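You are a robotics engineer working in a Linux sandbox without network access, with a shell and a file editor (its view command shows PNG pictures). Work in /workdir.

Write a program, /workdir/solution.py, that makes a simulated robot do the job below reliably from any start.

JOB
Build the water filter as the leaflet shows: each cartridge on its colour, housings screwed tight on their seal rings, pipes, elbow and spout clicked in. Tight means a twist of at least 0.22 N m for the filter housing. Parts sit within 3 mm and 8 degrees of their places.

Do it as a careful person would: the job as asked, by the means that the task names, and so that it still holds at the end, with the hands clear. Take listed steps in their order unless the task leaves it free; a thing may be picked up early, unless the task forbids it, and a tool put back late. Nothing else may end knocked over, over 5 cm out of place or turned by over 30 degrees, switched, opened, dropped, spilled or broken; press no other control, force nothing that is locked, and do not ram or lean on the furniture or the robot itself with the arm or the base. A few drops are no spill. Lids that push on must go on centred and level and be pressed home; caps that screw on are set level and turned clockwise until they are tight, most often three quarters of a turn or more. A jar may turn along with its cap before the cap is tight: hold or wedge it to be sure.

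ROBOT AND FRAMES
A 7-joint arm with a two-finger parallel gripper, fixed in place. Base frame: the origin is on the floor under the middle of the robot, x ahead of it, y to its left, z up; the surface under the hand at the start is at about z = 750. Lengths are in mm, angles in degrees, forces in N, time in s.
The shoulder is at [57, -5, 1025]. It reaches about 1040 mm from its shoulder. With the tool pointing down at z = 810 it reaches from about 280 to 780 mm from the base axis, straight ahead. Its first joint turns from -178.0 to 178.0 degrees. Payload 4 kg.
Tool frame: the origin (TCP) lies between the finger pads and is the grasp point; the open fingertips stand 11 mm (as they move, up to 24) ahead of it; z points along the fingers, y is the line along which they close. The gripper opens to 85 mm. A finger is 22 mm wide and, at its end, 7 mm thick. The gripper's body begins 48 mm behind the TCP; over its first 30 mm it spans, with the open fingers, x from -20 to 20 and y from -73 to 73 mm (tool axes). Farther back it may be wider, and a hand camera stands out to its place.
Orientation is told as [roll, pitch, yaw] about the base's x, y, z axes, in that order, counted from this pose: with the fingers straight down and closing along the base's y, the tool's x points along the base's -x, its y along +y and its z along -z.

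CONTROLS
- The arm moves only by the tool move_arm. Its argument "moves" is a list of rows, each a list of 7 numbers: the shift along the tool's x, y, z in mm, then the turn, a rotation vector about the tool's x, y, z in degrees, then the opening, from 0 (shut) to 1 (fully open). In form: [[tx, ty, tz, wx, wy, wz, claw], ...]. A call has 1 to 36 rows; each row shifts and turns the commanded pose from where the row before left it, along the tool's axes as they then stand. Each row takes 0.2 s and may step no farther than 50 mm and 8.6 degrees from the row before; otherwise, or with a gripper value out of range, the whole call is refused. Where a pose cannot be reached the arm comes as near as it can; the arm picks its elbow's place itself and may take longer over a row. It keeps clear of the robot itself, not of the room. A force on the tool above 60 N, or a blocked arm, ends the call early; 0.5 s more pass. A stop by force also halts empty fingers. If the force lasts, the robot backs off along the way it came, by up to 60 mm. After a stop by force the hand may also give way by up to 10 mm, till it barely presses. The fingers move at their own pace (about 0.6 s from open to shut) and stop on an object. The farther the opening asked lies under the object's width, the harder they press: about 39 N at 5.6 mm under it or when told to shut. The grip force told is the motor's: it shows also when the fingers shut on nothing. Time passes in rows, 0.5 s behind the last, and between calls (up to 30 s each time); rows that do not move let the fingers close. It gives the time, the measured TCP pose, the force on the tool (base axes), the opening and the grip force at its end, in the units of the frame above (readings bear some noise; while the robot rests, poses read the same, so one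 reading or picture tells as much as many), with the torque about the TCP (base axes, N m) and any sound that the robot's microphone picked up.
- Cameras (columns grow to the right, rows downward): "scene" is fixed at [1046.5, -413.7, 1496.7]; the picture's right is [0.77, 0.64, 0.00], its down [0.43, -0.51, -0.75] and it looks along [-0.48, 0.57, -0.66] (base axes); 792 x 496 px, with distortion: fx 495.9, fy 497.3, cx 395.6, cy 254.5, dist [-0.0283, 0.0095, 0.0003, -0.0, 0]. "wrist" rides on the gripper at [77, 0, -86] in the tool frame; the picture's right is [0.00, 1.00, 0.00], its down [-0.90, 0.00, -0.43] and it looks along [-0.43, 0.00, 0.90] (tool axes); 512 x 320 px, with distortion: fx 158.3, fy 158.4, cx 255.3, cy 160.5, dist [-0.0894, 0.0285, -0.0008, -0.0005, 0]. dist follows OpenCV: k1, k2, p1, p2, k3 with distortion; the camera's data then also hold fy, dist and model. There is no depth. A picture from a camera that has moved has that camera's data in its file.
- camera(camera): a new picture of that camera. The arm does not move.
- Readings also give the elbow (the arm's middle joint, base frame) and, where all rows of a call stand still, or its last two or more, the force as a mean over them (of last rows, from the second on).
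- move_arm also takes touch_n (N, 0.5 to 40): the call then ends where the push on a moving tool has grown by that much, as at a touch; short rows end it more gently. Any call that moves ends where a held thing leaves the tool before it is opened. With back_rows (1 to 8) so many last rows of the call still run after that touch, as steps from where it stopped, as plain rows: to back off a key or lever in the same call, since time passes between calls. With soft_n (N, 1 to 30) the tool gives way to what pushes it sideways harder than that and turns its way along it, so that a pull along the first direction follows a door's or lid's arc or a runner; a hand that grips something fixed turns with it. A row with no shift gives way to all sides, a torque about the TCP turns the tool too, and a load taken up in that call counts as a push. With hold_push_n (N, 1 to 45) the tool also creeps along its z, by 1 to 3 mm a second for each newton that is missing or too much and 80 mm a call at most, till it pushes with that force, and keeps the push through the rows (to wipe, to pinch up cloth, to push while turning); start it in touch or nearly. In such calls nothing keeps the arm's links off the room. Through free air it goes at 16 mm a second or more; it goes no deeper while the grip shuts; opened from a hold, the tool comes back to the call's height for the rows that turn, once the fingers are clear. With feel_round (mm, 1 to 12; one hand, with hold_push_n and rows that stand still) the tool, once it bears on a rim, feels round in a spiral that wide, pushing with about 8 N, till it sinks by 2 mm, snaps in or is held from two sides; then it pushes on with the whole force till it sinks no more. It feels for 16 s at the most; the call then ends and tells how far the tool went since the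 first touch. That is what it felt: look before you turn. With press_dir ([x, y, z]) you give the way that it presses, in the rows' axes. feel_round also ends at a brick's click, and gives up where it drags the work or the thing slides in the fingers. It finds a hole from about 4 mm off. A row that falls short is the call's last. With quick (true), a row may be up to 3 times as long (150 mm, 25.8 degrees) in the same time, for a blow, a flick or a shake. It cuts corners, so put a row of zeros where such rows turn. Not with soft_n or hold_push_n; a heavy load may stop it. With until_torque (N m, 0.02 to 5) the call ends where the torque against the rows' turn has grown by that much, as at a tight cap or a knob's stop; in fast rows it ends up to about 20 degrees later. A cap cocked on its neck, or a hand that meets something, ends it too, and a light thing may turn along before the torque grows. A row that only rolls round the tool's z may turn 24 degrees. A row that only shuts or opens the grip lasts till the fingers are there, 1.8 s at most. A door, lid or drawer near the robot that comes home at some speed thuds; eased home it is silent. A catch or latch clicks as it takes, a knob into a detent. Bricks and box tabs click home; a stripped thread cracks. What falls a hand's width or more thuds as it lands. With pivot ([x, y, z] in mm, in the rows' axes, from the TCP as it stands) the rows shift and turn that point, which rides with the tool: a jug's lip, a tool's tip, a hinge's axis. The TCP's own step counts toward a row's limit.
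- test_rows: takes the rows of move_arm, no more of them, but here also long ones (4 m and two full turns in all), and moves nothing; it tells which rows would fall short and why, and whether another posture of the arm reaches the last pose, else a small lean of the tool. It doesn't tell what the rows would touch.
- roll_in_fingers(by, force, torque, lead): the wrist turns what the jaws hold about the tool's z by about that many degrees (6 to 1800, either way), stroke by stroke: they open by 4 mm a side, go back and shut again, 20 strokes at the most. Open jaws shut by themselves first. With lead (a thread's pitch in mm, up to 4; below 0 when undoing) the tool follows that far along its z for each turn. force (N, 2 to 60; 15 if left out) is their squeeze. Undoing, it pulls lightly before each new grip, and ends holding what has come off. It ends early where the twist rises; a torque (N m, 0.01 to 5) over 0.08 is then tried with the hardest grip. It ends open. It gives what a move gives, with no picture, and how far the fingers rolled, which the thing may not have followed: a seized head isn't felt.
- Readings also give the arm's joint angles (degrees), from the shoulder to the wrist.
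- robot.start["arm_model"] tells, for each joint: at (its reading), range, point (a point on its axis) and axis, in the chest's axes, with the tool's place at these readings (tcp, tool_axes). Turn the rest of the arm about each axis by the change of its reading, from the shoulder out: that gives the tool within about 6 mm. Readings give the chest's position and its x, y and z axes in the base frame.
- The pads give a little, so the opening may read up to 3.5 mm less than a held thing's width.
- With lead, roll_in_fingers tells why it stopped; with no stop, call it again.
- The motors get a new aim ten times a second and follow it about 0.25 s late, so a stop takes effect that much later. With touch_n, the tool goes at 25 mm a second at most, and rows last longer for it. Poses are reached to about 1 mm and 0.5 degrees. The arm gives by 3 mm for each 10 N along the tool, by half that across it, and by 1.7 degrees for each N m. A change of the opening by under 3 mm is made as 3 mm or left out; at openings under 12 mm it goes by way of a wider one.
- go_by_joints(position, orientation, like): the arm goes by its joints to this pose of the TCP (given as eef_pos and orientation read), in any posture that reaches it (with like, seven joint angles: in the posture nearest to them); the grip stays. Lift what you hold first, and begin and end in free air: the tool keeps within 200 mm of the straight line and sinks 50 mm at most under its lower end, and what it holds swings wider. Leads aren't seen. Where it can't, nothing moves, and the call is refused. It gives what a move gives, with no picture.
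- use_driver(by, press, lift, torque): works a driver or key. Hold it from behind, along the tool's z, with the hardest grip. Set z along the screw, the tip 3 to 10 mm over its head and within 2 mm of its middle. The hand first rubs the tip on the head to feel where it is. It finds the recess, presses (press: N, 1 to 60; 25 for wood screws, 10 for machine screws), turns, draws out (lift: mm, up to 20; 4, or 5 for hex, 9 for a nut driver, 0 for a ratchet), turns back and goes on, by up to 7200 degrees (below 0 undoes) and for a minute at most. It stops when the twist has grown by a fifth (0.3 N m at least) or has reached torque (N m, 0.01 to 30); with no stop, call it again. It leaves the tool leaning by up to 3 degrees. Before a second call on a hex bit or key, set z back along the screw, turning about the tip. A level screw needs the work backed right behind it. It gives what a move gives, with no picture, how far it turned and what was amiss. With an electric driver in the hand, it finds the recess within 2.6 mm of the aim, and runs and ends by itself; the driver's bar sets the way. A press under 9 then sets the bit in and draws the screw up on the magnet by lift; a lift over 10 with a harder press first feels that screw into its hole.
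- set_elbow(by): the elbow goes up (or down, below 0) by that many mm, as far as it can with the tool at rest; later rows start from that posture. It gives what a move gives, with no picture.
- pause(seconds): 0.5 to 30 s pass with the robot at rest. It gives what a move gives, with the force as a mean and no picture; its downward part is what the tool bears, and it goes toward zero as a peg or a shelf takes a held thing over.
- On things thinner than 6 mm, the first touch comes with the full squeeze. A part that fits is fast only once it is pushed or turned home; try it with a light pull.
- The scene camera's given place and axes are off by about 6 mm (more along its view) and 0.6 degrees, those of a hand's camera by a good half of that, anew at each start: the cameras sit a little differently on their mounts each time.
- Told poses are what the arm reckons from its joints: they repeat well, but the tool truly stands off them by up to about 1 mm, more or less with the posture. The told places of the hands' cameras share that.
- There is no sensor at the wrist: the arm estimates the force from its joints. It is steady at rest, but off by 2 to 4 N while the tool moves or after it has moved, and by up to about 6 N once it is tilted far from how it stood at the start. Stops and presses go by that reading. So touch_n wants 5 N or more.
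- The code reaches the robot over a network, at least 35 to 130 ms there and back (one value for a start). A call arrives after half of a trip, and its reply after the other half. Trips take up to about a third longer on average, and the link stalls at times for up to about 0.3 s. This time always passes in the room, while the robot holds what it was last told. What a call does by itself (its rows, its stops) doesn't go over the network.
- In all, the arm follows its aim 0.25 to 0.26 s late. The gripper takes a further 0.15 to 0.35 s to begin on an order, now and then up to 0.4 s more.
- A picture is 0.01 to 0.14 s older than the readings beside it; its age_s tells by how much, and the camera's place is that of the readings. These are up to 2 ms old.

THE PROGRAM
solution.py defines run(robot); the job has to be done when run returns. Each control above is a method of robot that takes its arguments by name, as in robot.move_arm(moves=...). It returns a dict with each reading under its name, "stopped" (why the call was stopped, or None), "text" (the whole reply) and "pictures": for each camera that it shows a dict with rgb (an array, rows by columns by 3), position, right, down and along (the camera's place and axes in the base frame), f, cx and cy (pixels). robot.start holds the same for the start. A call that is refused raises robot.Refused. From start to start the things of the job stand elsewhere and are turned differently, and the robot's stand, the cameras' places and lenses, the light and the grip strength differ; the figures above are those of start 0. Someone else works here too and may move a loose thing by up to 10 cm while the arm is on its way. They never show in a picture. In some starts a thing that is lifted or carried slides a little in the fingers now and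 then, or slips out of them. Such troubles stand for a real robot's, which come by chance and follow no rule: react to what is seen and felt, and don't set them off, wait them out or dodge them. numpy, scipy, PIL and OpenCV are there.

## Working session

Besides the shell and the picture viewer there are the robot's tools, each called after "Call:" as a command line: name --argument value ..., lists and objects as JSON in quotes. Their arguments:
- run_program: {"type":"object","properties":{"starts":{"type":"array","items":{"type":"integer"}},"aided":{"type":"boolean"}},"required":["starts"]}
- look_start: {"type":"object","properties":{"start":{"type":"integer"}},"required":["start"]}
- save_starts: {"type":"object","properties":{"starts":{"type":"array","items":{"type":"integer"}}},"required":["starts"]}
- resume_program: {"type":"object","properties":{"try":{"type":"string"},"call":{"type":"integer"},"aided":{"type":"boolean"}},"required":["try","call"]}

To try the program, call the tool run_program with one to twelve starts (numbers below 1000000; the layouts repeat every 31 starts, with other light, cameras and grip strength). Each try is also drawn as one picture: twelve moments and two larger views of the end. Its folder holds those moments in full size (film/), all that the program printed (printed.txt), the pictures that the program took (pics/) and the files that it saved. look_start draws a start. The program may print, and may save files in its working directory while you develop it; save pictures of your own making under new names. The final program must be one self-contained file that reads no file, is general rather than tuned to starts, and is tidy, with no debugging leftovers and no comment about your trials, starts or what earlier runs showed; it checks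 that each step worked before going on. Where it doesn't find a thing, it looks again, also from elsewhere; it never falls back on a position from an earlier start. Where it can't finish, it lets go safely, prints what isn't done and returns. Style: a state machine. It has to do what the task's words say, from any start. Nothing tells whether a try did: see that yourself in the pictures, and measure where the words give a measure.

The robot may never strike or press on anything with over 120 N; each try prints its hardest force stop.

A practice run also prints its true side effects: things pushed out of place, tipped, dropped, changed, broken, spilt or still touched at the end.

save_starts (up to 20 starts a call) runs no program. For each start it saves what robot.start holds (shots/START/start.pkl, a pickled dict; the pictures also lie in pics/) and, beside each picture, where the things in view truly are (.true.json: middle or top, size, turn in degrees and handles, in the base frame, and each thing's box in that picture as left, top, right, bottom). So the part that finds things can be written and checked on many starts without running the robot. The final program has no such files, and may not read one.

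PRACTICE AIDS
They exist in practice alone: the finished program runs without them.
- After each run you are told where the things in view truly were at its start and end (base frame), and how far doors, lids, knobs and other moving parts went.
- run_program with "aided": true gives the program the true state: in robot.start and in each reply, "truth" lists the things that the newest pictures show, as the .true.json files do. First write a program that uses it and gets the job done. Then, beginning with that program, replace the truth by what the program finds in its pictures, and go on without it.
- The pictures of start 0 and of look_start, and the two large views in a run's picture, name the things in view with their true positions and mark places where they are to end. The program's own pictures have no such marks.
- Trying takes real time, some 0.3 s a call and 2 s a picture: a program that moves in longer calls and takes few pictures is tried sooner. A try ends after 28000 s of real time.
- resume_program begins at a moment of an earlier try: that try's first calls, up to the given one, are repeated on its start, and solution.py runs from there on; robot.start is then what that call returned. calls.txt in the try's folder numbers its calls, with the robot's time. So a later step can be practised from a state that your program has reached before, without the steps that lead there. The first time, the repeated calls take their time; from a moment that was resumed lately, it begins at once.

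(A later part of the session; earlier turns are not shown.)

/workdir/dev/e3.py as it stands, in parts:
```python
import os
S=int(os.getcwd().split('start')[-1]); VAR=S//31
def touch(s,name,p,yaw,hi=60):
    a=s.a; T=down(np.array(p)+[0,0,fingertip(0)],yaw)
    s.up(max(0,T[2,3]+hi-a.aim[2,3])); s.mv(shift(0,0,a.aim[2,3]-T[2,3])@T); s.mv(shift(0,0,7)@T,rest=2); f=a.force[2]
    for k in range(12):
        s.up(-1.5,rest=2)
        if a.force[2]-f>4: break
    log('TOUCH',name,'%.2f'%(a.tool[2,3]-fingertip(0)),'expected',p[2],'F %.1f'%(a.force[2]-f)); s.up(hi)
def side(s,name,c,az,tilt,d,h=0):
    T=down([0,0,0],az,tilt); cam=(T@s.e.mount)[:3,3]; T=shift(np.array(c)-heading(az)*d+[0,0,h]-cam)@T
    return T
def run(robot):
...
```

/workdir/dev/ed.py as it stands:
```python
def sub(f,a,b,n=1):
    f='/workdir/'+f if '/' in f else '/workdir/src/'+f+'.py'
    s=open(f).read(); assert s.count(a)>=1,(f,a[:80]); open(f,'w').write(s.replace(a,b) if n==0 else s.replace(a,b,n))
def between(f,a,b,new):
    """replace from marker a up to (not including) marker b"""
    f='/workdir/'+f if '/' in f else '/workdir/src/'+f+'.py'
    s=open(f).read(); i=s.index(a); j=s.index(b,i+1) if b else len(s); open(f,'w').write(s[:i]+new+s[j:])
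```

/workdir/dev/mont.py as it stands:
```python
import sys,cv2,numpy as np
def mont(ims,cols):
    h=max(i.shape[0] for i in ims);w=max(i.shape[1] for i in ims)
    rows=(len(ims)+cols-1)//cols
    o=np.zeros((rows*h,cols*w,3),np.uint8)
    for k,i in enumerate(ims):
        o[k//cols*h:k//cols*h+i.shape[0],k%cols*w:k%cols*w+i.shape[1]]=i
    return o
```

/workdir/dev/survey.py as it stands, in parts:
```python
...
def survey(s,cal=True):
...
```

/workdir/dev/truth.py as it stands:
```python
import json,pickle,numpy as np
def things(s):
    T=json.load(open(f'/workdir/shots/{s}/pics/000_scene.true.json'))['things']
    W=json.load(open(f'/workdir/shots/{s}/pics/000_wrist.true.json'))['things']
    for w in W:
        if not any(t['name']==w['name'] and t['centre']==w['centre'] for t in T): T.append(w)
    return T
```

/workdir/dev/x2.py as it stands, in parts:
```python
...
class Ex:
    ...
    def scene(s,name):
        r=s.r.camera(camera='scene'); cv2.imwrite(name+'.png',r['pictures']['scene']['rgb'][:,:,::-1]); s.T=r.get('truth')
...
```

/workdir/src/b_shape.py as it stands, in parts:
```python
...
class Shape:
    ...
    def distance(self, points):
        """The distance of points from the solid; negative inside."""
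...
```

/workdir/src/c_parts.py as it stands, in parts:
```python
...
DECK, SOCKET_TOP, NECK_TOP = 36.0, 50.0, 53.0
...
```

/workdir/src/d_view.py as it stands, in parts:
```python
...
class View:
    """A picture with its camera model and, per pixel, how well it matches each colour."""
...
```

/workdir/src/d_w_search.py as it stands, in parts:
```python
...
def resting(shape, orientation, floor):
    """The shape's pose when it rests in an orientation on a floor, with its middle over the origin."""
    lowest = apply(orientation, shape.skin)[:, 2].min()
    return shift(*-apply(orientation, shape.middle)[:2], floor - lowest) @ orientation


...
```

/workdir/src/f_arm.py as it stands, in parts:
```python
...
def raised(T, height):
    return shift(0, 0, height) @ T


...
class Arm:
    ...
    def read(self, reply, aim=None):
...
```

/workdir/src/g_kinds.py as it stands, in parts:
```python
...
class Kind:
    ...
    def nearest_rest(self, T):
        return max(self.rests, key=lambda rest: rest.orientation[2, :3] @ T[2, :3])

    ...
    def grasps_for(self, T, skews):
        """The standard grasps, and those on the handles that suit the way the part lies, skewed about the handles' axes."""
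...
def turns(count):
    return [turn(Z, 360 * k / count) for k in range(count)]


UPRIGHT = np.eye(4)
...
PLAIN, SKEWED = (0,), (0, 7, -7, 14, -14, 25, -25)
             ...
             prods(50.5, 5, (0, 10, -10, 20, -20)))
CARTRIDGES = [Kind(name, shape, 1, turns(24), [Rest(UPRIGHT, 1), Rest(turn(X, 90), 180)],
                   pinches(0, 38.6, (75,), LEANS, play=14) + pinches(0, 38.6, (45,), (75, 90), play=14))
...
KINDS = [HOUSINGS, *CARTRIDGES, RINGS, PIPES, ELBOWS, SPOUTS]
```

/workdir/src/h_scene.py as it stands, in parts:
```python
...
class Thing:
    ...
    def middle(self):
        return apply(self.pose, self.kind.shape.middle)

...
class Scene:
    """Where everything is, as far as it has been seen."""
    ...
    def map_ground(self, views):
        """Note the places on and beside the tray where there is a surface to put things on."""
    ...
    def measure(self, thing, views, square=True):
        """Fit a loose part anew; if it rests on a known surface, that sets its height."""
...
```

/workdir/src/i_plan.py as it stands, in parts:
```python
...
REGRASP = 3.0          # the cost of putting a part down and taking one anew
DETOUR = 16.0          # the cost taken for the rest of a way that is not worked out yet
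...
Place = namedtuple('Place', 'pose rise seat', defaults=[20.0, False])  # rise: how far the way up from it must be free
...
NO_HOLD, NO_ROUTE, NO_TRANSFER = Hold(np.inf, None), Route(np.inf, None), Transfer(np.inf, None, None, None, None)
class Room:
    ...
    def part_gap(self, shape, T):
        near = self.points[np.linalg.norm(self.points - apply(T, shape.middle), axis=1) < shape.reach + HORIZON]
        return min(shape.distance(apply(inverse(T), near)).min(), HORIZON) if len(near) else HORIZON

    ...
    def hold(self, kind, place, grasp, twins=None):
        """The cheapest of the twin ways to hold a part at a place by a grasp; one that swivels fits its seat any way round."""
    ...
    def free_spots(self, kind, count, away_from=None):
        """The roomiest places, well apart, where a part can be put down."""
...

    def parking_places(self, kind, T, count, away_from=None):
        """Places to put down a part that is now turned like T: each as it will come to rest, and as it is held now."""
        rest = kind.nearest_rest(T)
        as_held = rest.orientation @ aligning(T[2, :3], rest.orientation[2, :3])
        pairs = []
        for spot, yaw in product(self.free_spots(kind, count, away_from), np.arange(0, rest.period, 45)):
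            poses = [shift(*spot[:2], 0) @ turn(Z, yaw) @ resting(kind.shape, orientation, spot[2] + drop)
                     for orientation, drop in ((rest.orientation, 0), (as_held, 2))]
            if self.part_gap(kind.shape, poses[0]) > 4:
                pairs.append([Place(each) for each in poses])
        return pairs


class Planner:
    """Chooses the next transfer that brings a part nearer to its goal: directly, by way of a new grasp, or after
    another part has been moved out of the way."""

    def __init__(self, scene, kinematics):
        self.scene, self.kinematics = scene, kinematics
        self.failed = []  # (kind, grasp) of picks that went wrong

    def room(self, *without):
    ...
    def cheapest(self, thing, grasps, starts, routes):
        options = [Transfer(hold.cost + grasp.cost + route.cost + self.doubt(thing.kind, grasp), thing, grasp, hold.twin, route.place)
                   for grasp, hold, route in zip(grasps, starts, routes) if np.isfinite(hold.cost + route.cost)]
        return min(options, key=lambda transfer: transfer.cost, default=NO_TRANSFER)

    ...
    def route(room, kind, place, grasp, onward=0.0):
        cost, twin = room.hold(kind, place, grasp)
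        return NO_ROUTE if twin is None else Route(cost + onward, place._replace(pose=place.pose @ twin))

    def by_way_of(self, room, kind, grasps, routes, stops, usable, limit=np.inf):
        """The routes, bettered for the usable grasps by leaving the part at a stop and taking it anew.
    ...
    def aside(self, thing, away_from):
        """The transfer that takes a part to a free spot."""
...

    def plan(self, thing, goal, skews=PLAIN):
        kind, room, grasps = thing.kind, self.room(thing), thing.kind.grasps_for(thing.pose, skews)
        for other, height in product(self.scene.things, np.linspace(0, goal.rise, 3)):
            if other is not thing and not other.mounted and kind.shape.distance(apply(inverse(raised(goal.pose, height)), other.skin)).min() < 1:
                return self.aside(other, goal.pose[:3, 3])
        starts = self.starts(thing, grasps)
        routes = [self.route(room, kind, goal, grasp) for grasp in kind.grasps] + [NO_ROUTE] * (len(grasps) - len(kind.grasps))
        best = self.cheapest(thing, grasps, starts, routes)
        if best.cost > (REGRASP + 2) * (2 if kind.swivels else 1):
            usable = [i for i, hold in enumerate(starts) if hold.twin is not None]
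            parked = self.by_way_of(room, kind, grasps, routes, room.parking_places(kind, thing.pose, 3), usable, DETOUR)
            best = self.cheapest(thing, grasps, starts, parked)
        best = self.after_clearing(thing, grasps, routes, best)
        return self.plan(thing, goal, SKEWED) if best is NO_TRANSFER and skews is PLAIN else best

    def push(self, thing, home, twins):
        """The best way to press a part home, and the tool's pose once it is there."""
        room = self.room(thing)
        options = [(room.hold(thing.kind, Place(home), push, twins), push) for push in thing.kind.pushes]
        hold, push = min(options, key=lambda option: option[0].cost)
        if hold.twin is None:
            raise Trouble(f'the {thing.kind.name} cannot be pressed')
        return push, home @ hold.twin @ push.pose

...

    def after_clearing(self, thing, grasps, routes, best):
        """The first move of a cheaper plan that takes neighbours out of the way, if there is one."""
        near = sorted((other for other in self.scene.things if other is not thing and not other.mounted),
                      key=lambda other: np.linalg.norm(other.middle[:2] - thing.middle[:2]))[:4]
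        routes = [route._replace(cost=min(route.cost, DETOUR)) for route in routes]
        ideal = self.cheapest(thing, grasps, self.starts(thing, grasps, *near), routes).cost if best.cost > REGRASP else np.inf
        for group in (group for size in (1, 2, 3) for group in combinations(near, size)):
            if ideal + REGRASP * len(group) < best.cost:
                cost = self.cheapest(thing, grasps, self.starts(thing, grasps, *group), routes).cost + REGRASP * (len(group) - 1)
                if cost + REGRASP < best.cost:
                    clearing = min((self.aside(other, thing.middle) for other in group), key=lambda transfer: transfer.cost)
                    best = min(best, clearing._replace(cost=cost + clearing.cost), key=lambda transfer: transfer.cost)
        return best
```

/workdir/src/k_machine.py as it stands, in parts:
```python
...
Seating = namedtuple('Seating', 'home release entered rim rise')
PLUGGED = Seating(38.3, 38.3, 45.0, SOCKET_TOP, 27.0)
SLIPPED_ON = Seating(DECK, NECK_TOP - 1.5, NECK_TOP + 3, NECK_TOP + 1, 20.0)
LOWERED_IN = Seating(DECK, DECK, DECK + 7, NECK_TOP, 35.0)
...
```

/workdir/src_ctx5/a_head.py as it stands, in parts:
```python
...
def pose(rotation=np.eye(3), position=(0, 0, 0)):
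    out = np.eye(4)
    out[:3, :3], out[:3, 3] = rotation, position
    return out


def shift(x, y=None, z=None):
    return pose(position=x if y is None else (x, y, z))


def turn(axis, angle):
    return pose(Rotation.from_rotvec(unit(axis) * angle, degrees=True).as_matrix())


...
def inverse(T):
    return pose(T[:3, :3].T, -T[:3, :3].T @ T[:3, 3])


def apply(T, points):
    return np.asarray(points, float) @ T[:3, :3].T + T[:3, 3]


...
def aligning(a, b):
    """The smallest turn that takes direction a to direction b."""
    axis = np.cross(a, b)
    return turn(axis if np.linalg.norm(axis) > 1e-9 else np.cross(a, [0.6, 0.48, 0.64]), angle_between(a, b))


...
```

```bash
cd /workdir && cat src/d_view.py src/d_w_search.py
```

```text
# ---------------------------------------------------------------------------------------------- pictures

TRAY_TINT, WOOD_TINT = np.array([-0.215, 0.215, -0.60]), np.array([0.095, -0.30, -0.32])


def tints(rgb):
    """Per pixel: log red/green, log blue/green and log brightness."""
    logs = np.log(cv2.GaussianBlur(rgb.astype(np.float32), (0, 0), 0.6) + 4)
    return np.dstack([logs[..., 0] - logs[..., 1], logs[..., 2] - logs[..., 1], logs.mean(2)])


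def white_point(tint):
    """The tint that white has in a picture, judged by the tray; None if too little of that shows."""
    pixels = tint[::2, ::2].reshape(-1, 3)
    pixels = pixels[pixels[:, 2] > 3.4]
    guess = TRAY_TINT + [-0.04, 0.03, 0]
    for width in (0.17, 0.14, 0.1, 0.07, 0.05):
        near = pixels[np.linalg.norm(pixels[:, :2] - guess[:2], axis=1) < width]
        if len(near) < 600:
            return None
        guess = np.median(near, axis=0)
    return guess - TRAY_TINT


class View:
    """A picture with its camera model and, per pixel, how well it matches each colour."""

    def __init__(self, picture, whites):
        """whites: the white points of this camera's pictures so far; this one's is added."""
        self.told = pose(np.array([picture['right'], picture['down'], picture['along']]).T, picture['position'])
        self.told[:3, :3] = Rotation.from_matrix(self.told[:3, :3]).as_matrix()
        self.pose = self.told
        self.focus = np.array([picture['f'], picture.get('fy', picture['f'])])
        self.centre = np.array([picture['cx'], picture['cy']])
        self.lens = np.array(picture.get('dist', np.zeros(5)), float)
        self.rgb = np.array(picture['rgb'], np.uint8)
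        self.free = np.ones(self.rgb.shape[:2], np.uint8)
        self.screens = []  # (shape, pose) of solids that hide what lies behind them
        tint = tints(self.rgb)
        own = white_point(tint)
        if own is not None:
            whites.append(own)
        self.white = np.median(whites, axis=0) if whites else np.array([-0.04, 0.03, 5.0])
        if own is not None:
            self.white[2] = (self.white[2] + own[2]) / 2
        red, blue, light = np.moveaxis(tint - self.white.astype(np.float32), 2, 0)
        hue = np.hypot(red, blue + 0.02)
        neutral = ramp(hue, 0.22, 0.12)
        slate = ramp(np.hypot(red - TRAY_TINT[0], blue - TRAY_TINT[1]), 0.14, 0.08)
        wood = ramp(np.hypot(red - WOOD_TINT[0], blue - WOOD_TINT[1]), 0.14, 0.08)
        self.match = {
            WHITE: neutral * ramp(light, -0.85, -0.45),
            PALE: neutral * ramp(light, -1.4, -1.0),
            GREY: neutral * ramp(light, -1.6, -1.3) * ramp(light, -0.15, -0.45),
            BLACK: ramp(hue, 0.27, 0.17) * ramp(light, -0.8, -1.05),
            CHROME: np.maximum(ramp(hue, 0.24, 0.12) * ramp(light, -1.2, -0.7), ramp(light, -0.12, 0.1) * (1 - wood)),
            BLUE: ramp(blue, 0.28, 0.42),
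            GREEN: ramp(red, -0.12, -0.28) * ramp(blue, 0.08, -0.08),
            RED: ramp(red, 0.14, 0.32),
            SLATE: slate,
            GROUND: np.maximum(slate, wood),
            SHADE: ramp(light, -0.1, -1.2),
        }

    def project(self, points, camera=None):
        """The pixels of points; those that the lens cannot show land far outside the picture."""
        camera = self.pose if camera is None else camera
        local = (points - camera[:3, 3]) @ camera[:3, :3]
        depth = np.maximum(local[..., 2], 1e-3)
        x, y = np.clip(local[..., 0] / depth, -3, 3), np.clip(local[..., 1] / depth, -3, 3)
        k1, k2, p1, p2, k3 = self.lens
        rr = x * x + y * y
        capped = np.minimum(rr, 3.6)
        scale = 1 + capped * (k1 + capped * (k2 + capped * k3))
        return np.stack([x * scale + 2 * p1 * x * y + p2 * (rr + 2 * x * x),
                         y * scale + 2 * p2 * x * y + p1 * (rr + 2 * y * y)], -1) * self.focus + self.centre

    def rays(self, pixels):
        matrix = np.array([[self.focus[0], 0, self.centre[0]], [0, self.focus[1], self.centre[1]], [0, 0, 1]])
        flat = cv2.undistortPointsIter(np.reshape(pixels, (-1, 1, 2)).astype(float), matrix, self.lens, None, None,
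                                       (cv2.TERM_CRITERIA_COUNT, 12, 0))[:, 0]
        return unit(np.c_[flat, np.ones(len(flat))]) @ self.pose[:3, :3].T

    @staticmethod
    def sample(image, pixels):
        """An image's values at an array (rows, columns, 2) of pixels; zero outside it."""
        return cv2.remap(image, pixels.astype(np.float32), None, cv2.INTER_LINEAR)

    def shows(self, pixels):
        return self.sample(self.free, pixels) > 0

    def without(self, pieces, screens=()):
        """The same view with the pixels left out that convex pieces (arrays of points) cover."""
        view = copy(self)
        view.free, view.screens = self.free.copy(), list(screens)
        for points in pieces:
            points = points[(points - self.pose[:3, 3]) @ self.pose[:3, 2] > 5]
            if len(points):
                outline = cv2.convexHull(np.int32(self.project(points) * 8))
                cv2.fillConvexPoly(view.free, outline, 0, shift=3)
                cv2.polylines(view.free, [outline], True, 0, 2, shift=3)
        return view


# ---------------------------------------------------------------------------------------------- fitting

# weights: how clearly an edge was found; contrasts: how well the colours on its two sides can be told apart
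Edges = namedtuple('Edges', 'view points pixels normals weights contrasts sections')

# support: the share of the sought edges that was found in place, where those that cannot show count little;
# proof: the same share, where they count fully and only edges with a change of colour are taken as found
Fit = namedtuple('Fit', 'pose support proof sought')


def visible_contours(view, shape, T):
    """Points where the shape's colour should end in a view: places, pixels, outward normals, rods and the colours beyond."""
    eye = apply(inverse(T), view.pose[:3, 3])
    pixel_size = np.linalg.norm(eye - shape.middle) / view.focus[0]
    points, tangents, rods = shape.contours(eye, max(2.0 * pixel_size, shape.reach / 40))
    colours = shape.colour[rods]
    depth = np.linalg.norm(points - eye, axis=1)
    aside = unit(np.cross(tangents, points - eye)) * (depth / view.focus[0])[:, None]
    probes = [shape.cast(eye, unit(points + step * aside - eye))[1] for step in (-1.5, -0.4, 0.4, 1.5)]
    keep = (probes[0] == probes[1]) & (probes[2] == probes[3]) & (probes[1] != probes[2])
    keep &= shape.cast(eye, unit(points - eye))[0] > depth - 3
    for (screen, place), step in product(view.screens, (-1.5, 1.5)):
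        relative = inverse(place) @ T
        keep &= screen.cast(apply(relative, eye), unit(points + step * aside - eye) @ relative[:3, :3].T)[0] > depth - 1.5
    flip = probes[2] == colours
    keep &= (flip | (probes[1] == colours)) & (colours < SHADE)
    beyond = np.where(flip, probes[1], probes[2])[keep]
    aside = np.where(flip[:, None], -aside, aside)[keep]
    points, tangents, rods = points[keep], tangents[keep], rods[keep]
    world = apply(T, points)
    pixels = view.project(world)
    along = unit(view.project(apply(T, points + 0.1 * tangents)) - pixels)
    normals = along[:, ::-1] * [1, -1]
    normals *= np.sign(((view.project(apply(T, points + aside)) - pixels) * normals).sum(1))[:, None]
    keep = np.ones(len(points), bool)
    if len(points):
        keep = view.shows(pixels[:, None] + normals[:, None] * [[-2], [2]]).all(1)
    return points[keep], pixels[keep], normals[keep], rods[keep], beyond[keep]


def find_edges(view, shape, T, reach):
    """Search across the shape's expected contours, up to `reach` pixels, for the true ones."""
    points, pixels, normals, rods, beyond = visible_contours(view, shape, T)
    colours, sections = shape.colour[rods], shape.section[rods]
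    if not len(points):
        return Edges(view, points, pixels, normals, np.zeros(0), np.zeros(0), sections)
    steps = np.arange(-2 * reach - 6, 2 * reach + 7) / 2
    lines = pixels[:, None] + steps[None, :, None] * normals[:, None]
    along = normals[:, None, ::-1] * [1, -1]
    image = view.rgb.astype(np.float32) / np.exp(view.white[2])
    profile = sum(view.sample(image, lines + side * along) for side in (-0.8, 0, 0.8)) / 3
    on_white = (colours == CHROME) & (view.sample(view.match[WHITE], lines[:, -8:]).min(1) > 0.6)
    shiny = (colours == CHROME) & ~on_white
    profile[shiny] *= 0.55 / (profile[shiny].mean(2, keepdims=True) + 0.02)  # highlights would outshine the true edges
    change = np.zeros_like(profile)
    change[:, 1:-1] = profile[:, 2:] - profile[:, :-2]
    grey = change.mean(2, keepdims=True)
    slope = np.sqrt(grey[..., 0] ** 2 + 4 * ((change - grey) ** 2).sum(2))
    inside = np.zeros(lines.shape[:2], np.float32)
    for colour in np.unique(colours):
        inside[colours == colour] = view.sample(view.match[colour], lines[colours == colour])
    if (beyond == SHADE).any():
        inside[beyond == SHADE] = 1 - view.sample(view.match[SHADE], lines[beyond == SHADE])
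    if on_white.any():
        inside[on_white] = np.minimum(2 * view.sample(view.match[SHADE], lines[on_white]), 1)
    inner, outer = (cv2.filter2D(inside, -1, np.array([[1] * 4 + [0] * 7], np.float32)[:, ::side] / 4) for side in (1, -1))
    alike = np.minimum(inner, outer)
    score = np.sqrt(slope) * (inner - alike) + 0.3 * np.sqrt(np.maximum(slope - 0.08, 0)) * alike
    score *= view.shows(lines) * (np.abs(steps) <= reach)
    best = (score * np.exp(-0.5 * (steps / reach) ** 2)).argmax(1)
    rows = np.arange(len(points))
    best = np.clip(best, 3, len(steps) - 4)
    strength = score[rows, best]
    best += slope[rows[:, None], best[:, None] + np.arange(-2, 3)].argmax(1) - 2
    before, peak, after = (slope[rows, best + k] for k in (-1, 0, 1))
    offset = steps[best] + 0.25 * np.clip((before - after) / np.minimum(before - 2 * peak + after, -1e-6), -1, 1)
    contrasts = ramp(alike[:, len(steps) // 2], 0.9, 0.6)
    return Edges(view, points, pixels + offset[:, None] * normals, normals, ramp(strength, 0.02, 0.15), contrasts, sections)


def edge_errors(edges, T, camera=None):
    return ((edges.view.project(apply(T, edges.points), camera) - edges.pixels) * edges.normals).sum(1)


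def softened(errors, scale):
    """Errors whose squares grow only slowly beyond `scale`, so that false edges count little."""
    return np.sign(errors) * scale * np.sqrt(np.log1p((errors / scale) ** 2))


def fit_pose(shape, guess, views, slack, reaches=(6, 5, 4, 3, 2, 2), frame=None, nudge=np.zeros(6)):
    """Fit a shape to its edges in the views.

    slack tells how far the pose is expected to differ from the guess: shifts along and turns about the axes of
    `frame` (by default level, at the shape's middle). The search begins `nudge` away from the guess.
    """
    frame = shift(apply(guess, shape.middle)) if frame is None else frame
    relative, slack = inverse(frame) @ guess, np.r_[slack, 0.6 if CHROME in shape.colour else 0.15]
    state = np.r_[nudge, 0.0]  # the last entry is how much wider than the shape its picture is, in pixels
    found = []

    def errors(state):
        T = frame @ twist(state) @ relative
        return np.concatenate([edge_errors(edges, T) + state[6] for edges in found])

    for reach in reaches:
        found = [find_edges(view, shape, frame @ twist(state) @ relative, reach) for view in views]
        weights = np.concatenate([edges.weights for edges in found])
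        if np.count_nonzero(weights) < 6:
            return Fit(guess, 0.0, 0.0, len(weights))
        for _ in range(3):
            now = errors(state)
            slopes = np.array([(errors(state + step) - now) / 0.05 for step in 0.05 * np.eye(7)]).T
            trust = weights / (1 + (now / (0.25 * reach)) ** 2) / 0.6 ** 2
            stiffness = (slopes.T * trust) @ slopes + np.diag(slack ** -2.0)
            state = state - np.linalg.solve(stiffness, (slopes.T * trust) @ now + state / slack ** 2)
    sections, contrasts = np.concatenate([edges.sections for edges in found]), np.concatenate([edges.contrasts for edges in found])
    agreeing = np.sqrt(weights) * (np.abs(errors(state)) < 1.0)

    def share(hits, counts):
        """The share of hits, held down by the section that has the fewest."""
        overall = hits.sum() / counts.sum()
        return float(np.sqrt(overall * ((np.bincount(sections, hits) + 3 * overall) / (np.bincount(sections, counts) + 3)).min()))

    return Fit(frame @ twist(state) @ relative, share(agreeing, np.maximum(agreeing, 0.25 + 0.75 * contrasts)),
               share(agreeing * contrasts, np.ones(len(agreeing))), len(agreeing))


# ---------------------------------------------------------------------------------------------- searching

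Marks = namedtuple('Marks', 'points colour wanted weight', defaults=[1.0])
Guess = namedtuple('Guess', 'score pose')


class Evidence:
    """How well the views agree that a colour is at the places of a level grid, at any height."""

    LEVEL, COARSE = 6.0, 4

    def __init__(self, views, centre, half, step=3.0):
        self.views, self.step = views, step
        self.cells = int(np.ceil(2 * half / step / self.COARSE))
        self.size = self.cells * self.COARSE
        self.corner = np.asarray(centre)[:2] - step * (self.size - 1) / 2
        self.known = {}

    def layer(self, colour, level):
        if (colour, level) not in self.known:
            ticks = (np.arange(self.cells) * self.COARSE + (self.COARSE - 1) / 2) * self.step
            points = lattice(ticks + self.corner[0], ticks + self.corner[1], [level * self.LEVEL]).reshape(self.cells, -1, 3)
            total, weight = np.zeros((2, self.size, self.size), np.float32)
            for view in self.views:
                nearness = (300 / np.linalg.norm(points - view.pose[:3, 3], axis=2)) ** 4
                fine = cv2.resize(np.dstack([view.project(points), nearness]).astype(np.float32), (self.size, self.size))
                trust = fine[..., 2] * view.shows(fine[..., :2])
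                total += trust * view.sample(view.match[colour], fine[..., :2])
                weight += trust
            self.known[colour, level] = total / np.maximum(weight, 1e-6)
        return self.known[colour, level]

    def scores(self, pattern, yaw):
        """How well a pattern of marks, turned by yaw, fits with its origin at each place of the grid."""
        score = np.ones((self.size, self.size), np.float32)
        for marks in pattern:
            total = np.zeros_like(score)
            points = apply(turn(Z, yaw), marks.points) / [self.step, self.step, self.LEVEL]
            for i, j, level in np.rint(points).astype(int):
                to, source = (tuple(slice(max(0, k), max(0, self.size + min(0, k))) for k in (sign * i, sign * j)) for sign in (-1, 1))
                total[to] += self.layer(marks.colour, level)[source]
            share = np.clip(total / len(points), 0, 1)
            score *= (share if marks.wanted else 1 - share) ** marks.weight
        return score

    def search(self, pattern, yaws, count=1, apart=20.0):
        """The best guesses, some way apart, for the pattern's pose."""
        best, best_yaw = np.zeros((2, self.size, self.size), np.float32)
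        for yaw in yaws:
            score = self.scores(pattern, yaw)
            best_yaw[score > best] = yaw
            best = np.maximum(best, score)
        guesses = []
        for _ in range(count):
            i, j = np.unravel_index(best.argmax(), best.shape)
            place = shift(*(self.corner + self.step * np.array([i, j])), 0) @ turn(Z, best_yaw[i, j])
            guesses.append(Guess(float(best[i, j]), place))
            cv2.circle(best, (int(j), int(i)), int(apart / self.step), 0, -1)
        return guesses


def thinned(points, count):
    """A few of the points, spread out evenly."""
    chosen, gap = [], np.linalg.norm(points - points.mean(0), axis=1)
    for _ in range(min(count, len(points))):
        chosen.append(points[gap.argmax()])
        gap = np.minimum(gap, np.linalg.norm(points - chosen[-1], axis=1)) if len(chosen) > 1 else np.linalg.norm(points - chosen[0], axis=1)
    return np.array(chosen)


def pattern_of(shape, rest, around):
    """Marks for a shape that rests in a pose: its colours within it, and another colour round it."""
    cores = {}
    for i, rod in enumerate(shape.rods):
        line = np.linspace(rod.start, rod.end, 3 + 2 * int(shape.length[i] / 8))[1:-1]
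        if rod.radius > 12:
            middle = (rod.radius + rod.bore) / 2 if rod.bore else 0.7 * rod.radius
            line = (line[:, None] + middle * shape.circle(i, middle, 10)).reshape(-1, 3)
        if rod.colour != CLEAR and not (shape is HOUSING and rod.bore):
            cores.setdefault(rod.colour, []).append(apply(rest, line))
    pattern = [Marks(thinned(np.vstack(lines), 20), colour, True) for colour, lines in cores.items()]
    main = max(pattern, key=lambda marks: len(marks.points))
    ticks = np.arange(-shape.reach - 15, shape.reach + 15, 2.0)
    plane = lattice(ticks, ticks, [np.median(main.points[:, 2])])
    gap = KDTree(apply(rest, shape.skin)[:, :2]).query(plane[:, :2])[0]
    outside = shape.distance(apply(inverse(rest), plane)) > 0
    border = thinned(plane[(gap > 8) & (gap < 11) & outside], 20)
    sides = np.array_split(border[np.argsort(np.arctan2(border[:, 1], border[:, 0]))], 4)
    return pattern + [Marks(side, around, True, 0.25) for side in sides]


def resting(shape, orientation, floor):
    """The shape's pose when it rests in an orientation on a floor, with its middle over the origin."""
    lowest = apply(orientation, shape.skin)[:, 2].min()
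    return shift(*-apply(orientation, shape.middle)[:2], floor - lowest) @ orientation


def best_views(views, points, count):
    """The views that show most of the points, from nearest by."""
    shares = {view: view.shows(view.project(points[None])).mean() for view in views}
    showing = [view for view in views if shares[view] > 0.25]
    return sorted(showing, key=lambda view: np.linalg.norm(view.pose[:3, 3] - points.mean(0)) / np.sqrt(shares[view]))[:count]
```

```bash
cd /workdir && cat dev/hooks.py dev/v2.py dev/t2.py dev/mk.sh dev/ed.py dev/ev.sh
```

```text
# ======== development hooks (not part of the final program)
import pickle,time,builtins,os,traceback,functools
np.set_printoptions(precision=1,suppress=True,linewidth=220)
LOG=open('log.txt','w'); os.makedirs('v',exist_ok=True); G={'n':0,'t':0,'B':None,'tr':[],'t0':time.time()}
START=int(os.getcwd().split('start')[-1].split('_')[0])
def log(*a): builtins.print('%d|%.0f'%(G.get('calls',0),G['t']),*a,file=LOG,flush=True)
def print(*a):
    log('PRINT',*a); G['tr'].append(('%d:'%len(G['B'].done))+' '.join(map(str,a))[:90])
def f1(v): return '['+' '.join('%.1f'%x for x in v)+']'
def dump_scene(name):
    b=G['B']; sc=b.scene
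    pickle.dump(dict(base=sc.base,tray=sc.tray,leaflet=sc.leaflet,ground=sc.ground,things=[(KINDS.index(t.kind),t.pose,t.mounted) for t in sc.things],part=sc.things.index(b.part) if b.part in sc.things else None,done=[sc.things.index(t) for _,t in b.done],
        order=[KINDS.index(s.kind) for s in b.steps or []],white=np.median(b.eye.whites,axis=0),correction=b.eye.correction,told_mount=b.eye.told_mount,kin=b.arm.kinematics.__dict__),open(f'v/{name}.pkl','wb'))
class Spy:
    def __init__(s,r): s._r=r
    def __getattr__(s,n):
        f=getattr(s._r,n)
        if n in('start','Refused'): return f
        def g(**k):
            r=f(**k); G['calls']=G.get('calls',0)+1
            if n!='camera':
                G['t']=r['t']; o={a:b for a,b in k.items() if a not in('moves','position','orientation','like','press_dir','seconds')}
                log('   .',n[:4],len(k.get('moves',[])),o or '','p',f1(r['eef_pos']),'F',f1(r.get('mean force',r['wrist_force'])),'Mz %.2f w %.1f'%(r['wrist_torque'][2],r['grip_width']),r['stopped'] or '',r.get('heard',''),
                    [l for l in r['text'].split('\n') if 'fe' in l or 'short' in l] if 'feel_round' in k or 'short' in r['text'] else '')
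            return r
        return g
def wrap_(cls,name,after):
    f=getattr(cls,name)
    @functools.wraps(f)
    def g(s,*a,**k):
        r=f(s,*a,**k); after(s,r,*a,**k); return r
    setattr(cls,name,g)
def saved(s,v):
    G['n']+=1; v.n=G['n']; d={k:getattr(v,k) for k in('told','pose','tool','width','rgb','focus','centre','lens','white')}; b=G['B']
    d['state']=G.get('state'); d['base']=b.scene.base; d['things']=[(KINDS.index(t.kind),t.pose) for t in b.scene.things]; d['part']=b.scene.things.index(b.part) if b.part in b.scene.things else None
    if b.mover.load: d['load']=(KINDS.index(b.mover.carried.kind),b.grip)
    pickle.dump(d,open('v/%d.pkl'%v.n,'wb')); log('  view',v.n)
wrap_(Eye,'look',saved)
wrap_(Eye,'calibrate',lambda s,r,*a:log(' cal',untwist(s.correction)))
wrap_(Scene,'measure',lambda s,r,t,*a,**k:(t is G['B'].part or r.support<.55 or k) and log(' measure',t.kind.name,'%.2f/%d'%(r.support,r.sought),'moved',f1(apply(r.pose,t.kind.shape.middle)-t.middle),'at',f1(apply(r.pose,t.kind.shape.middle)),'up',np.round(r.pose[2,:3],2).tolist()))
wrap_(Scene,'refit_base',lambda s,r,*a,**k:log(' base %.2f/%d'%(r.support,r.sought),np.round(untwist(inverse(s.base)@r.pose),2).tolist()))
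wrap_(Scene,'search',lambda s,r,k,*a,**kw:log(' search',k.name,[f1(t.middle) for t in s.loose(k)],'MISSING'*s.missing(k)))
wrap_(Builder,'seen_at_seat',lambda s,r,*a:log(' atseat %.2f/%d'%(r.support,r.sought),f1(s.offset(a[0],r.pose))))
_refit=Scene.refit
def refit(s,t,views,slack=(3,3,2,6,6,6),*a):
    r=_refit(s,t,views,slack,*a)
    if slack[0]==0.7: log(' near %.2f/%d'%(r.support,r.sought),f1(apply(r.pose,t.kind.shape.middle)-t.middle))
    return r
Scene.refit=refit
_fp=fit_pose
def fit_pose(shape,guess,views,slack,*a,**k):
    r=_fp(shape,guess,views,slack,*a,**k)
    if slack is HELD or slack is SLID or slack is FALLEN: G.setdefault('fits',[]).append((r.support,r.sought))
    return r
_ex=Builder.examine_load
def ex(s,*a):
    g=s.grip; G['fits']=[]; v=_ex(s,*a); P=shift(0,0,fingertip(s.arm.width)-6); F=G['fits']
    log(' inhand %.2f/%d'%F[0],'loose %.2f'%max(F[1:])[0] if F[1:] else '','SLID' if g is not s.grip else '',f1(untwist(inverse(P)@s.mover.load.pose@inverse(g)@P))); return v
Builder.examine_load=ex
def planned(s,tr,*a):
    dump_scene('plan%d'%G['n'])
    if tr.thing is None: return log(' plan NONE')
    A=tr.thing.pose@tr.twin@tr.grasp.pose; B=tr.place.pose@tr.grasp.pose
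    log(' plan',tr.thing.kind.name,'seat yaw %d'%wrap(bearing(tr.place.pose[:3,0])-bearing(s.scene.base[:3,0])) if tr.place.seat else 'park','cost %.1f w%d gc%.1f lean %d>%d'%(tr.cost,tr.grasp.width,tr.grasp.cost,angle_between(A[:3,2],-Z),angle_between(B[:3,2],-Z)),'r %d>%d'%(np.hypot(*A[:2,3]),np.hypot(*B[:2,3])))
wrap_(Planner,'plan',planned)
for st in State:
    if hasattr(Builder,st.name.lower()):
        def mk(n,f):
            def g(s):
                G['state']=n; log(n.upper(),len(s.done),s.step.kind.name if s.steps else '','real %d'%(time.time()-G['t0']))
                if n=='next_step':
                    dump_scene('step%d'%len(s.done))
                    if 'hook' in G and G['hook'](s): return State.END
                return f(s)
            return g
        setattr(Builder,st.name.lower(),mk(st.name.lower(),getattr(Builder,st.name.lower())))
def run(robot):
    b=G['B']=Builder(Spy(robot))
    try: b.run()
    except Exception: log(traceback.format_exc()); builtins.print(traceback.format_exc()[-600:])
    builtins.print('done %d t=%d real=%d'%(len(b.done),G['t'],time.time()-G['t0']),' | '.join(G['tr']))
MOST_TROUBLES=3
def give_up(s):
    print('SKIP',s.step.kind.name if s.steps else '')
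    return State.END
Builder.give_up=give_up
wrap_(Builder,'tighten',lambda s,r:log(' tight',r))
def hook(s):
    if G['t']>2300: return True
G['hook']=hook
exec(open('/workdir/dev/survey.py').read().split("if __name")[0])
def load(s):
    d=pickle.load(open(f'dev/scene{s}.pkl','rb')); sc=Scene(); sc.base,sc.tray,sc.leaflet=d['base'],d['tray'],d['leaflet']; sc.things=[Thing(KINDS[k],T) for k,T in d['things']]
    V,B=survey(s); sc.map_ground(V[1:])
    for t in sc.things: t.pose=sc.measure(t,V[1:]).pose
    return sc
def simulate(sc,kin,name,only=None):
    P=Planner(sc,kin); o=name+' '; t0=time.time()
    steps=[(PIPES,a,PLUGGED) for a in PIPE_SEATS]+[(ELBOWS,INLET,PLUGGED)]+[(RINGS,a,SLIPPED_ON) for a in NECKS]+[(k,a,LOWERED_IN) for k,a in zip(CARTRIDGES,NECKS)]+[(HOUSINGS,a,SCREWED_ON) for a in NECKS]+[(SPOUTS,OUTLET,PLUGGED)]
    for kind,at,S in steps:
        goal=Place(sc.base@shift(*at,S.release),S.rise,True); home=sc.base@shift(*at,S.home)
        th=min(sc.loose(kind),key=P.ease)
        for n in range(7):
            if only and kind not in only: break
            t1=time.time(); tr=P.plan(th,goal); dt=time.time()-t1
            if not np.isfinite(tr.cost): o+=kind.name[:3]+':NONE '; break
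            a=tr.thing.pose@tr.twin@tr.grasp.pose; b=tr.place.pose@tr.grasp.pose
            o+='%s%s(%.1f w%d %d>%d%s) '%(tr.thing.kind.name[:3],'' if tr.place.seat else '-park',tr.cost,tr.grasp.width,angle_between(a[:3,2],-Z),angle_between(b[:3,2],-Z),' t%d'%dt if dt>8 else '') if tr.cost>2.5 or not tr.place.seat or n else ''
            tr.thing.pose=tr.place.pose
            if not tr.place.seat: tr.thing.pose=tr.thing.kind.lying(tr.thing.pose,sc.floor(tr.thing.middle)); continue
            for k in range(5):
                yaw=untwist(inverse(home)@th.pose)[5]
                if not kind.swivels or abs(yaw)<3: break
                try: t1=time.time(); _,g,tools=P.swivel(th,-yaw); o+='t%d:'%(time.time()-t1)
                except Trouble: o+='NOSWIVEL '; break
                th.pose=tools[-1]@inverse(g.pose); o+='sw%d(w%d l%d) '%(yaw,g.width,angle_between(tools[0][:3,2],-Z))
            break
        if kind.pushes:
            try: P.push(th,home)
            except Trouble: o+='NOPUSH:%s '%kind.name
        th.mounted=True; th.pose=home
    print(o,'t%.0f'%(time.time()-t0),flush=True)
if __name__=='__main__':
  for s in [int(a) for a in sys.argv[1:]] or LAY:
    simulate(load(s),Kinematics(pickle.load(open(f'shots/{s}/start.pkl','rb'))),'L%d'%s)
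#!/bin/bash
cd /workdir; cat src/[a-z]_*.py dev/hooks.py "$@" > solution.py; python3 -m py_compile solution.py
def sub(f,a,b,n=1):
    f='/workdir/'+f if '/' in f else '/workdir/src/'+f+'.py'
    s=open(f).read(); assert s.count(a)>=1,(f,a[:80]); open(f,'w').write(s.replace(a,b) if n==0 else s.replace(a,b,n))
def between(f,a,b,new):
    """replace from marker a up to (not including) marker b"""
    f='/workdir/'+f if '/' in f else '/workdir/src/'+f+'.py'
    s=open(f).read(); i=s.index(a); j=s.index(b,i+1) if b else len(s); open(f,'w').write(s[:i]+new+s[j:])
#!/bin/bash
# troubles and slides of runs
for r in "$@"; do echo $r; awk '/^[0-9]+\|[0-9]+ (CARRY|SEAT|SET_DOWN) /{st=$2} / plan /{k=$3} /inhand/{ if ($0 ~ /SLID/) print "  ",st,k,$0} /PRINT/{print}' /workdir/runs/$r/log.txt | cut -c1-110; done
```

```bash
cd /workdir && cp -r src src_ctx6 && cat > /tmp/e1.py <<'EOF'
exec(open('/workdir/dev/ed.py').read())
sub('k_machine',"Seating(DECK, NECK_TOP - 1.5, NECK_TOP + 3","Seating(DECK, NECK_TOP, NECK_TOP + 3")
between('i_plan',"    def parking_places","class Planner",'''    def parking_places(self, kind, T, count, away_from=None):
        """Places to put down a part that is now turned like T: each as it will come to rest, and as it is held now.

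        A round part that lies can also be stood up.
        """
        rest = kind.nearest_rest(T)
        as_held = rest.orientation @ aligning(T[2, :3], rest.orientation[2, :3])
        ways = [[turn(Z, yaw) @ rest.orientation, turn(Z, yaw) @ as_held] for yaw in np.arange(0, rest.period, 45)]
        if kind.round and rest.orientation is not UPRIGHT:
            ways.append([UPRIGHT])
        stops = [[Place(shift(*spot[:2], 0) @ resting(kind.shape, orientation, spot[2] + 2 * k)) for k, orientation in enumerate(way)]
                 for spot, way in product(self.free_spots(kind, count, away_from), ways)]
        return [stop for stop in stops if self.part_gap(kind.shape, stop[0].pose) > 4]


''')
between('i_plan',"    def plan(self, thing, goal","    def push(",'''    def neighbours(self, thing, point):
        """The other loose parts, from the nearest to a point onward."""
        return sorted((other for other in self.scene.things if other is not thing and not other.mounted),
                      key=lambda other: np.linalg.norm(other.middle[:2] - point[:2]))

    def plan(self, thing, goal, skews=PLAIN):
        kind, room, grasps = thing.kind, self.room(thing), thing.kind.grasps_for(thing.pose, skews)
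        routes = [self.route(room, kind, goal, grasp) for grasp in kind.grasps] + [NO_ROUTE] * (len(grasps) - len(kind.grasps))
        for other, height in product(self.neighbours(thing, goal.pose[:3, 3]), np.linspace(0, goal.rise, 3)):
            gap = kind.shape.distance(apply(inverse(raised(goal.pose, height)), other.skin)).min()
            if gap < (120 if all(route is NO_ROUTE for route in routes) else 1):
                return self.aside(other, goal.pose[:3, 3])
        starts = self.starts(thing, grasps)
        best = self.cheapest(thing, grasps, starts, routes)
        if best.cost > (REGRASP + 2) * (2 if kind.swivels else 1):
            usable = [i for i, hold in enumerate(starts) if hold.twin is not None]
            parked = self.by_way_of(room, kind, grasps, routes, room.parking_places(kind, thing.pose, 3), usable, DETOUR)
            best = self.cheapest(thing, grasps, starts, parked)
        best = self.after_clearing(thing, grasps, routes, best)
        return self.plan(thing, goal, SKEWED) if best is NO_TRANSFER and skews is PLAIN else best

''')
between('i_plan',"    def after_clearing",None,'''    def after_clearing(self, thing, grasps, routes, best):
        """The first move of a cheaper plan that takes neighbours out of the way, if there is one."""
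        if best.cost < REGRASP:
            return best
        near, routes = self.neighbours(thing, thing.middle)[:4], [route._replace(cost=min(route.cost, DETOUR)) for route in routes]

        def cost_without(*group):
            return self.cheapest(thing, grasps, self.starts(thing, grasps, *group), routes).cost

        ideal, plain = cost_without(*near), cost_without()
        for group in (group for size in (1, 2, 3) for group in combinations(near, size)):
            if ideal + REGRASP * len(group) < min(best.cost, plain):
                cost = cost_without(*group) + REGRASP * (len(group) - 1)
                if cost + REGRASP < min(best.cost, plain):
                    clearing = min((self.aside(other, thing.middle) for other in group), key=lambda transfer: transfer.cost)
                    best = min(best, clearing._replace(cost=cost + clearing.cost), key=lambda transfer: transfer.cost)
        return best


''')
sub('g_kinds',"CARTRIDGES = [Kind(name, shape, 1, turns(24), [","CARTRIDGES = [Kind(name, shape, 1, turns(24) + [shift(0, 0, 100) @ turn(X, 180) @ twin for twin in turns(24)],\n                   [")
sub('dev/t2.py',"P.push(th,home)","P.push(th,home,kind.twins)")
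EOF
python3 /tmp/e1.py && cat dev/survey.py | head -20; cat dev/lib.py | head -30; (python3 dev/t2.py 1 3 5 6 14 > /tmp/a.txt & python3 dev/t2.py 16 20 22 24 26 > /tmp/b.txt; wait; cat /tmp/a.txt /tmp/b.txt)
```

```text
exec(open('/workdir/dev/lib.py').read())
CAL=('base','survey')
LAY=[1,3,5,6,14,16,20,22,24,26]
def survey(s,cal=True):
    V=[]; white=None
    P=pickle.load(open(f'/workdir/runs/006_start{s}/pics.pkl','rb'))
    white=View(P[1]).white
    for p in P:
        v=View(p,white); v.name=p['name']; v.tool=pose(np.array(p['tR']),p['tp']); v.width=p['w']; mask_hand(v,v.tool,v.width); V.append(v)
    if not cal: return V,None
    B,c=recal(V,[v for v in V if v.name in CAL],tpose([t for t in things(s) if t['name']=='filter base'][0],755))
    for v in V: mask_hand(v,v.tool,v.width)
    return V,B
def ortho(V,F,x0,x1,y0,y1,z,k=1.5):
    G=np.dstack(np.meshgrid(np.arange(x0,x1,1/k),np.arange(y1,y0,-1/k))); G=apply(F,np.dstack([G,np.full(G.shape[:2],z)]))
    acc=0; W=1e-30
    for v in V:
        uv=v.project(G); d=np.linalg.norm(G-v.pose[:3,3],axis=2); w=(v.shows(uv)*((v.pose[2,3]-G[...,2])/d)**16*(200/d)**3)[...,None]
        acc=acc+w*cv2.remap(v.rgb,uv.astype(np.float32),None,cv2.INTER_CUBIC)/np.exp(v.white[2]); W=W+w
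    return np.uint8(np.clip(acc/W*260,0,255))[:,:,::-1].copy()
import glob,sys,pickle,json,time
sys.path.insert(0,'/workdir/dev')
for f in sorted(glob.glob('/workdir/src/[a-z]_*.py')): exec(compile(open(f).read(),f,'exec'))
from mont import mont
from truth import things
np.set_printoptions(precision=2,suppress=True,linewidth=200)
def overlay(view,items,target,half,n=400,edges=(),gain=1.4):
    """undistorted crop aimed at target with model contours (items: list of (shape,T))"""
    P=view.pose; z=unit(target-P[:3,3]); x=unit(P[:3,0]-z*(z@P[:3,0])); y=np.cross(z,x)
    g=np.linspace(-half,half,n); G=target+g[None,:,None]*x+g[:,None,None]*y
    uv=view.project(G).astype(np.float32)
    im=cv2.convertScaleAbs(cv2.remap(np.ascontiguousarray(view.rgb[:,:,::-1]),uv,None,cv2.INTER_CUBIC),alpha=gain*150/np.exp(view.white[2]))
    D=np.linalg.norm(target-P[:3,3])
    def dot(r,c):
        q=np.c_[r@x,r@y]/(r@z)[:,None]*D; q=(q+half)/(2*half)*(n-1)
        for u in q:
            if abs(u).max()<5000: cv2.circle(im,(int(u[0]*16),int(u[1]*16)),16,c,-1,cv2.LINE_AA,4)
    for sh,T in items:
        pts=visible_contours(view,sh,T)[0]
        if len(pts): dot(apply(T,pts)-P[:3,3],(0,255,255))
    for e in edges:
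        if len(e.pixels): dot(view.rays(e.pixels),(0,0,255))
    return im
def tpose(t,z=None):
    c=np.array(t['centre'],float)
    if z is not None: c[2]=z
    return shift(c)@turn(Z,t['yaw'])
def hand_mask_rough(v):
    v.free[186:]=0; v.free[186:255,205:305]=1
def mkview(d,white=None):Traceback (most recent call last):
  File "/workdir/dev/t2.py", line 35, in <module>
    simulate(load(s),Kinematics(pickle.load(open(f'shots/{s}/start.pkl','rb'))),'L%d'%s)
             ~~~~^^^
  File "/workdir/dev/t2.py", line 4, in load
    V,B=survey(s); sc.map_ground(V[1:])
        ~~~~~~^^^
  File "<string>", line 7, in survey
TypeError: View.__init__() missing 1 required positional argument: 'whites'
Traceback (most recent call last):
  File "/workdir/dev/t2.py", line 35, in <module>
    simulate(load(s),Kinematics(pickle.load(open(f'shots/{s}/start.pkl','rb'))),'L%d'%s)
             ~~~~^^^
  File "/workdir/dev/t2.py", line 4, in load
    V,B=survey(s); sc.map_ground(V[1:])
        ~~~~~~^^^
  File "<string>", line 7, in survey
TypeError: View.__init__() missing 1 required positional argument: 'whites'
```

```bash
cd /workdir && sed -n 30,60p dev/lib.py; cat > /tmp/e2.py <<'EOF'
exec(open('/workdir/dev/ed.py').read())
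sub('dev/survey.py',"    white=View(P[1]).white\n","    white=[]; View(P[1],white)\n")
between('dev/t2.py',"def load(s):","def simulate",'''import os
def load(s):
    if isinstance(s,str):
        d=pickle.load(open(s,'rb')); sc=Scene(); sc.base,sc.tray,sc.leaflet,sc.ground=d['base'],d['tray'],d['leaflet'],d['ground']; sc.things=[Thing(KINDS[k],T,m) for k,T,m in d['things']]
        return sc
    if not os.path.exists(f'dev/sc{s}.pkl'):
        d=pickle.load(open(f'dev/scene{s}.pkl','rb')); sc=Scene(); sc.base,sc.tray,sc.leaflet=d['base'],d['tray'],d['leaflet']; sc.things=[Thing(KINDS[k],T) for k,T in d['things']]
        V,B=survey(s); sc.map_ground(V[1:])
        for t in sc.things: t.pose=sc.measure(t,V[1:]).pose
        pickle.dump(dict(base=sc.base,tray=sc.tray,leaflet=sc.leaflet,ground=sc.ground,things=[(KINDS.index(t.kind),t.pose,t.mounted) for t in sc.things]),open(f'dev/sc{s}.pkl','wb'))
    return load(f'dev/sc{s}.pkl')
''')
EOF
python3 /tmp/e2.py; (python3 dev/t2.py 1 3 5 6 14 > /tmp/a.txt & python3 dev/t2.py 16 20 22 24 26 > /tmp/b.txt; wait; cat /tmp/a.txt /tmp/b.txt)
```

```text
def mkview(d,white=None):
    v=View(dict(right=d['told'][:3,0],down=d['told'][:3,1],along=d['told'][:3,2],position=d['told'][:3,3],f=d['focus'][0],fy=d['focus'][1],cx=d['centre'][0],cy=d['centre'][1],dist=d['lens'],rgb=d['rgb']),[] if white is None else [white]*3)
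    v.pose=d['pose']; v.tool=d['tool']; v.width=d['width']; v.name=d.get('name'); v.d=d; mask_hand(v,v.tool,v.width); return v
class FakeEye(Eye):
    def __init__(s): s.correction=np.eye(4)
    def place(s,v): v.pose=v.told@s.correction
def recal(V,cal,B0):
    e=FakeEye(); B=e.calibrate(cal,B0)
    for v in V: e.place(v)
    return B,e.correction
L1 elb-park(10.8 w15 9>9) elb(5.0 w36 59>30) spo-park(17.0 w10 23>23 t9) spo(8.4 w18 32>60) t10:sw-135(w10 l28) t1:sw-23(w10 l15)  t51
L3 pip-park(8.3 w37 15>3 t8) pip(3.6 w56 45>44) elb(10.4 w36 36>59 t8) t10:sw-165(w15 l16) spo(6.7 w10 33>59) t2:sw29(w10 l0)  t53
L5 pip-park(9.0 w56 0>0) pip(4.0 w56 59>30) elb-park(9.6 w37 15>10) elb(4.4 w36 59>30)  t40
L6 elb(9.9 w36 53>44) t14:sw-165(w15 l25) spo-park(10.0 w18 16>12 t10) spo(4.6 w18 62>30)  t56
L14 pip-park(8.4 w37 15>6 t8) pip(3.6 w56 45>44) elb(9.2 w36 51>44) t2:sw149(w36 l14) spo(6.4 w10 27>59) t3:sw29(w10 l0)  t44
L16 pip(6.0 w15 15>15) elb-park(13.4 w15 6>6) elb(7.9 w36 44>44) t0:sw-89(w15 l0) spo-park(16.1 w18 18>18 t16) spo(7.5 w10 32>59) t2:sw29(w10 l0)  t49
L20 elb-park(14.6 w36 15>15) elb(7.7 w36 59>30) t0:sw-29(w15 l0) spo(7.6 w18 33>59) t5:sw89(w10 l0)  t35
L22 elb-park(13.2 w36 7>0) elb(7.8 w36 45>44) t0:sw-89(w15 l0) sea(2.5 w6 0>0) spo-park(14.8 w10 38>38) spo(7.4 w10 32>59) t2:sw29(w10 l14)  t37
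L24 elb-park(13.8 w15 19>19) elb(7.9 w36 44>44) t0:sw-89(w15 l0) spo-park(15.8 w11 48>48) spo(7.5 w10 32>59) t2:sw29(w10 l0)  t44
L26 min-park(4.4 w38 0>0 t9) pip(1.4 w56 30>30) elb-park(10.5 w37 15>12) elb(4.6 w36 59>30) spo-park(12.9 w16 2>2 t17) spo(7.4 w10 32>59) t1:sw29(w10 l0)  t67
```

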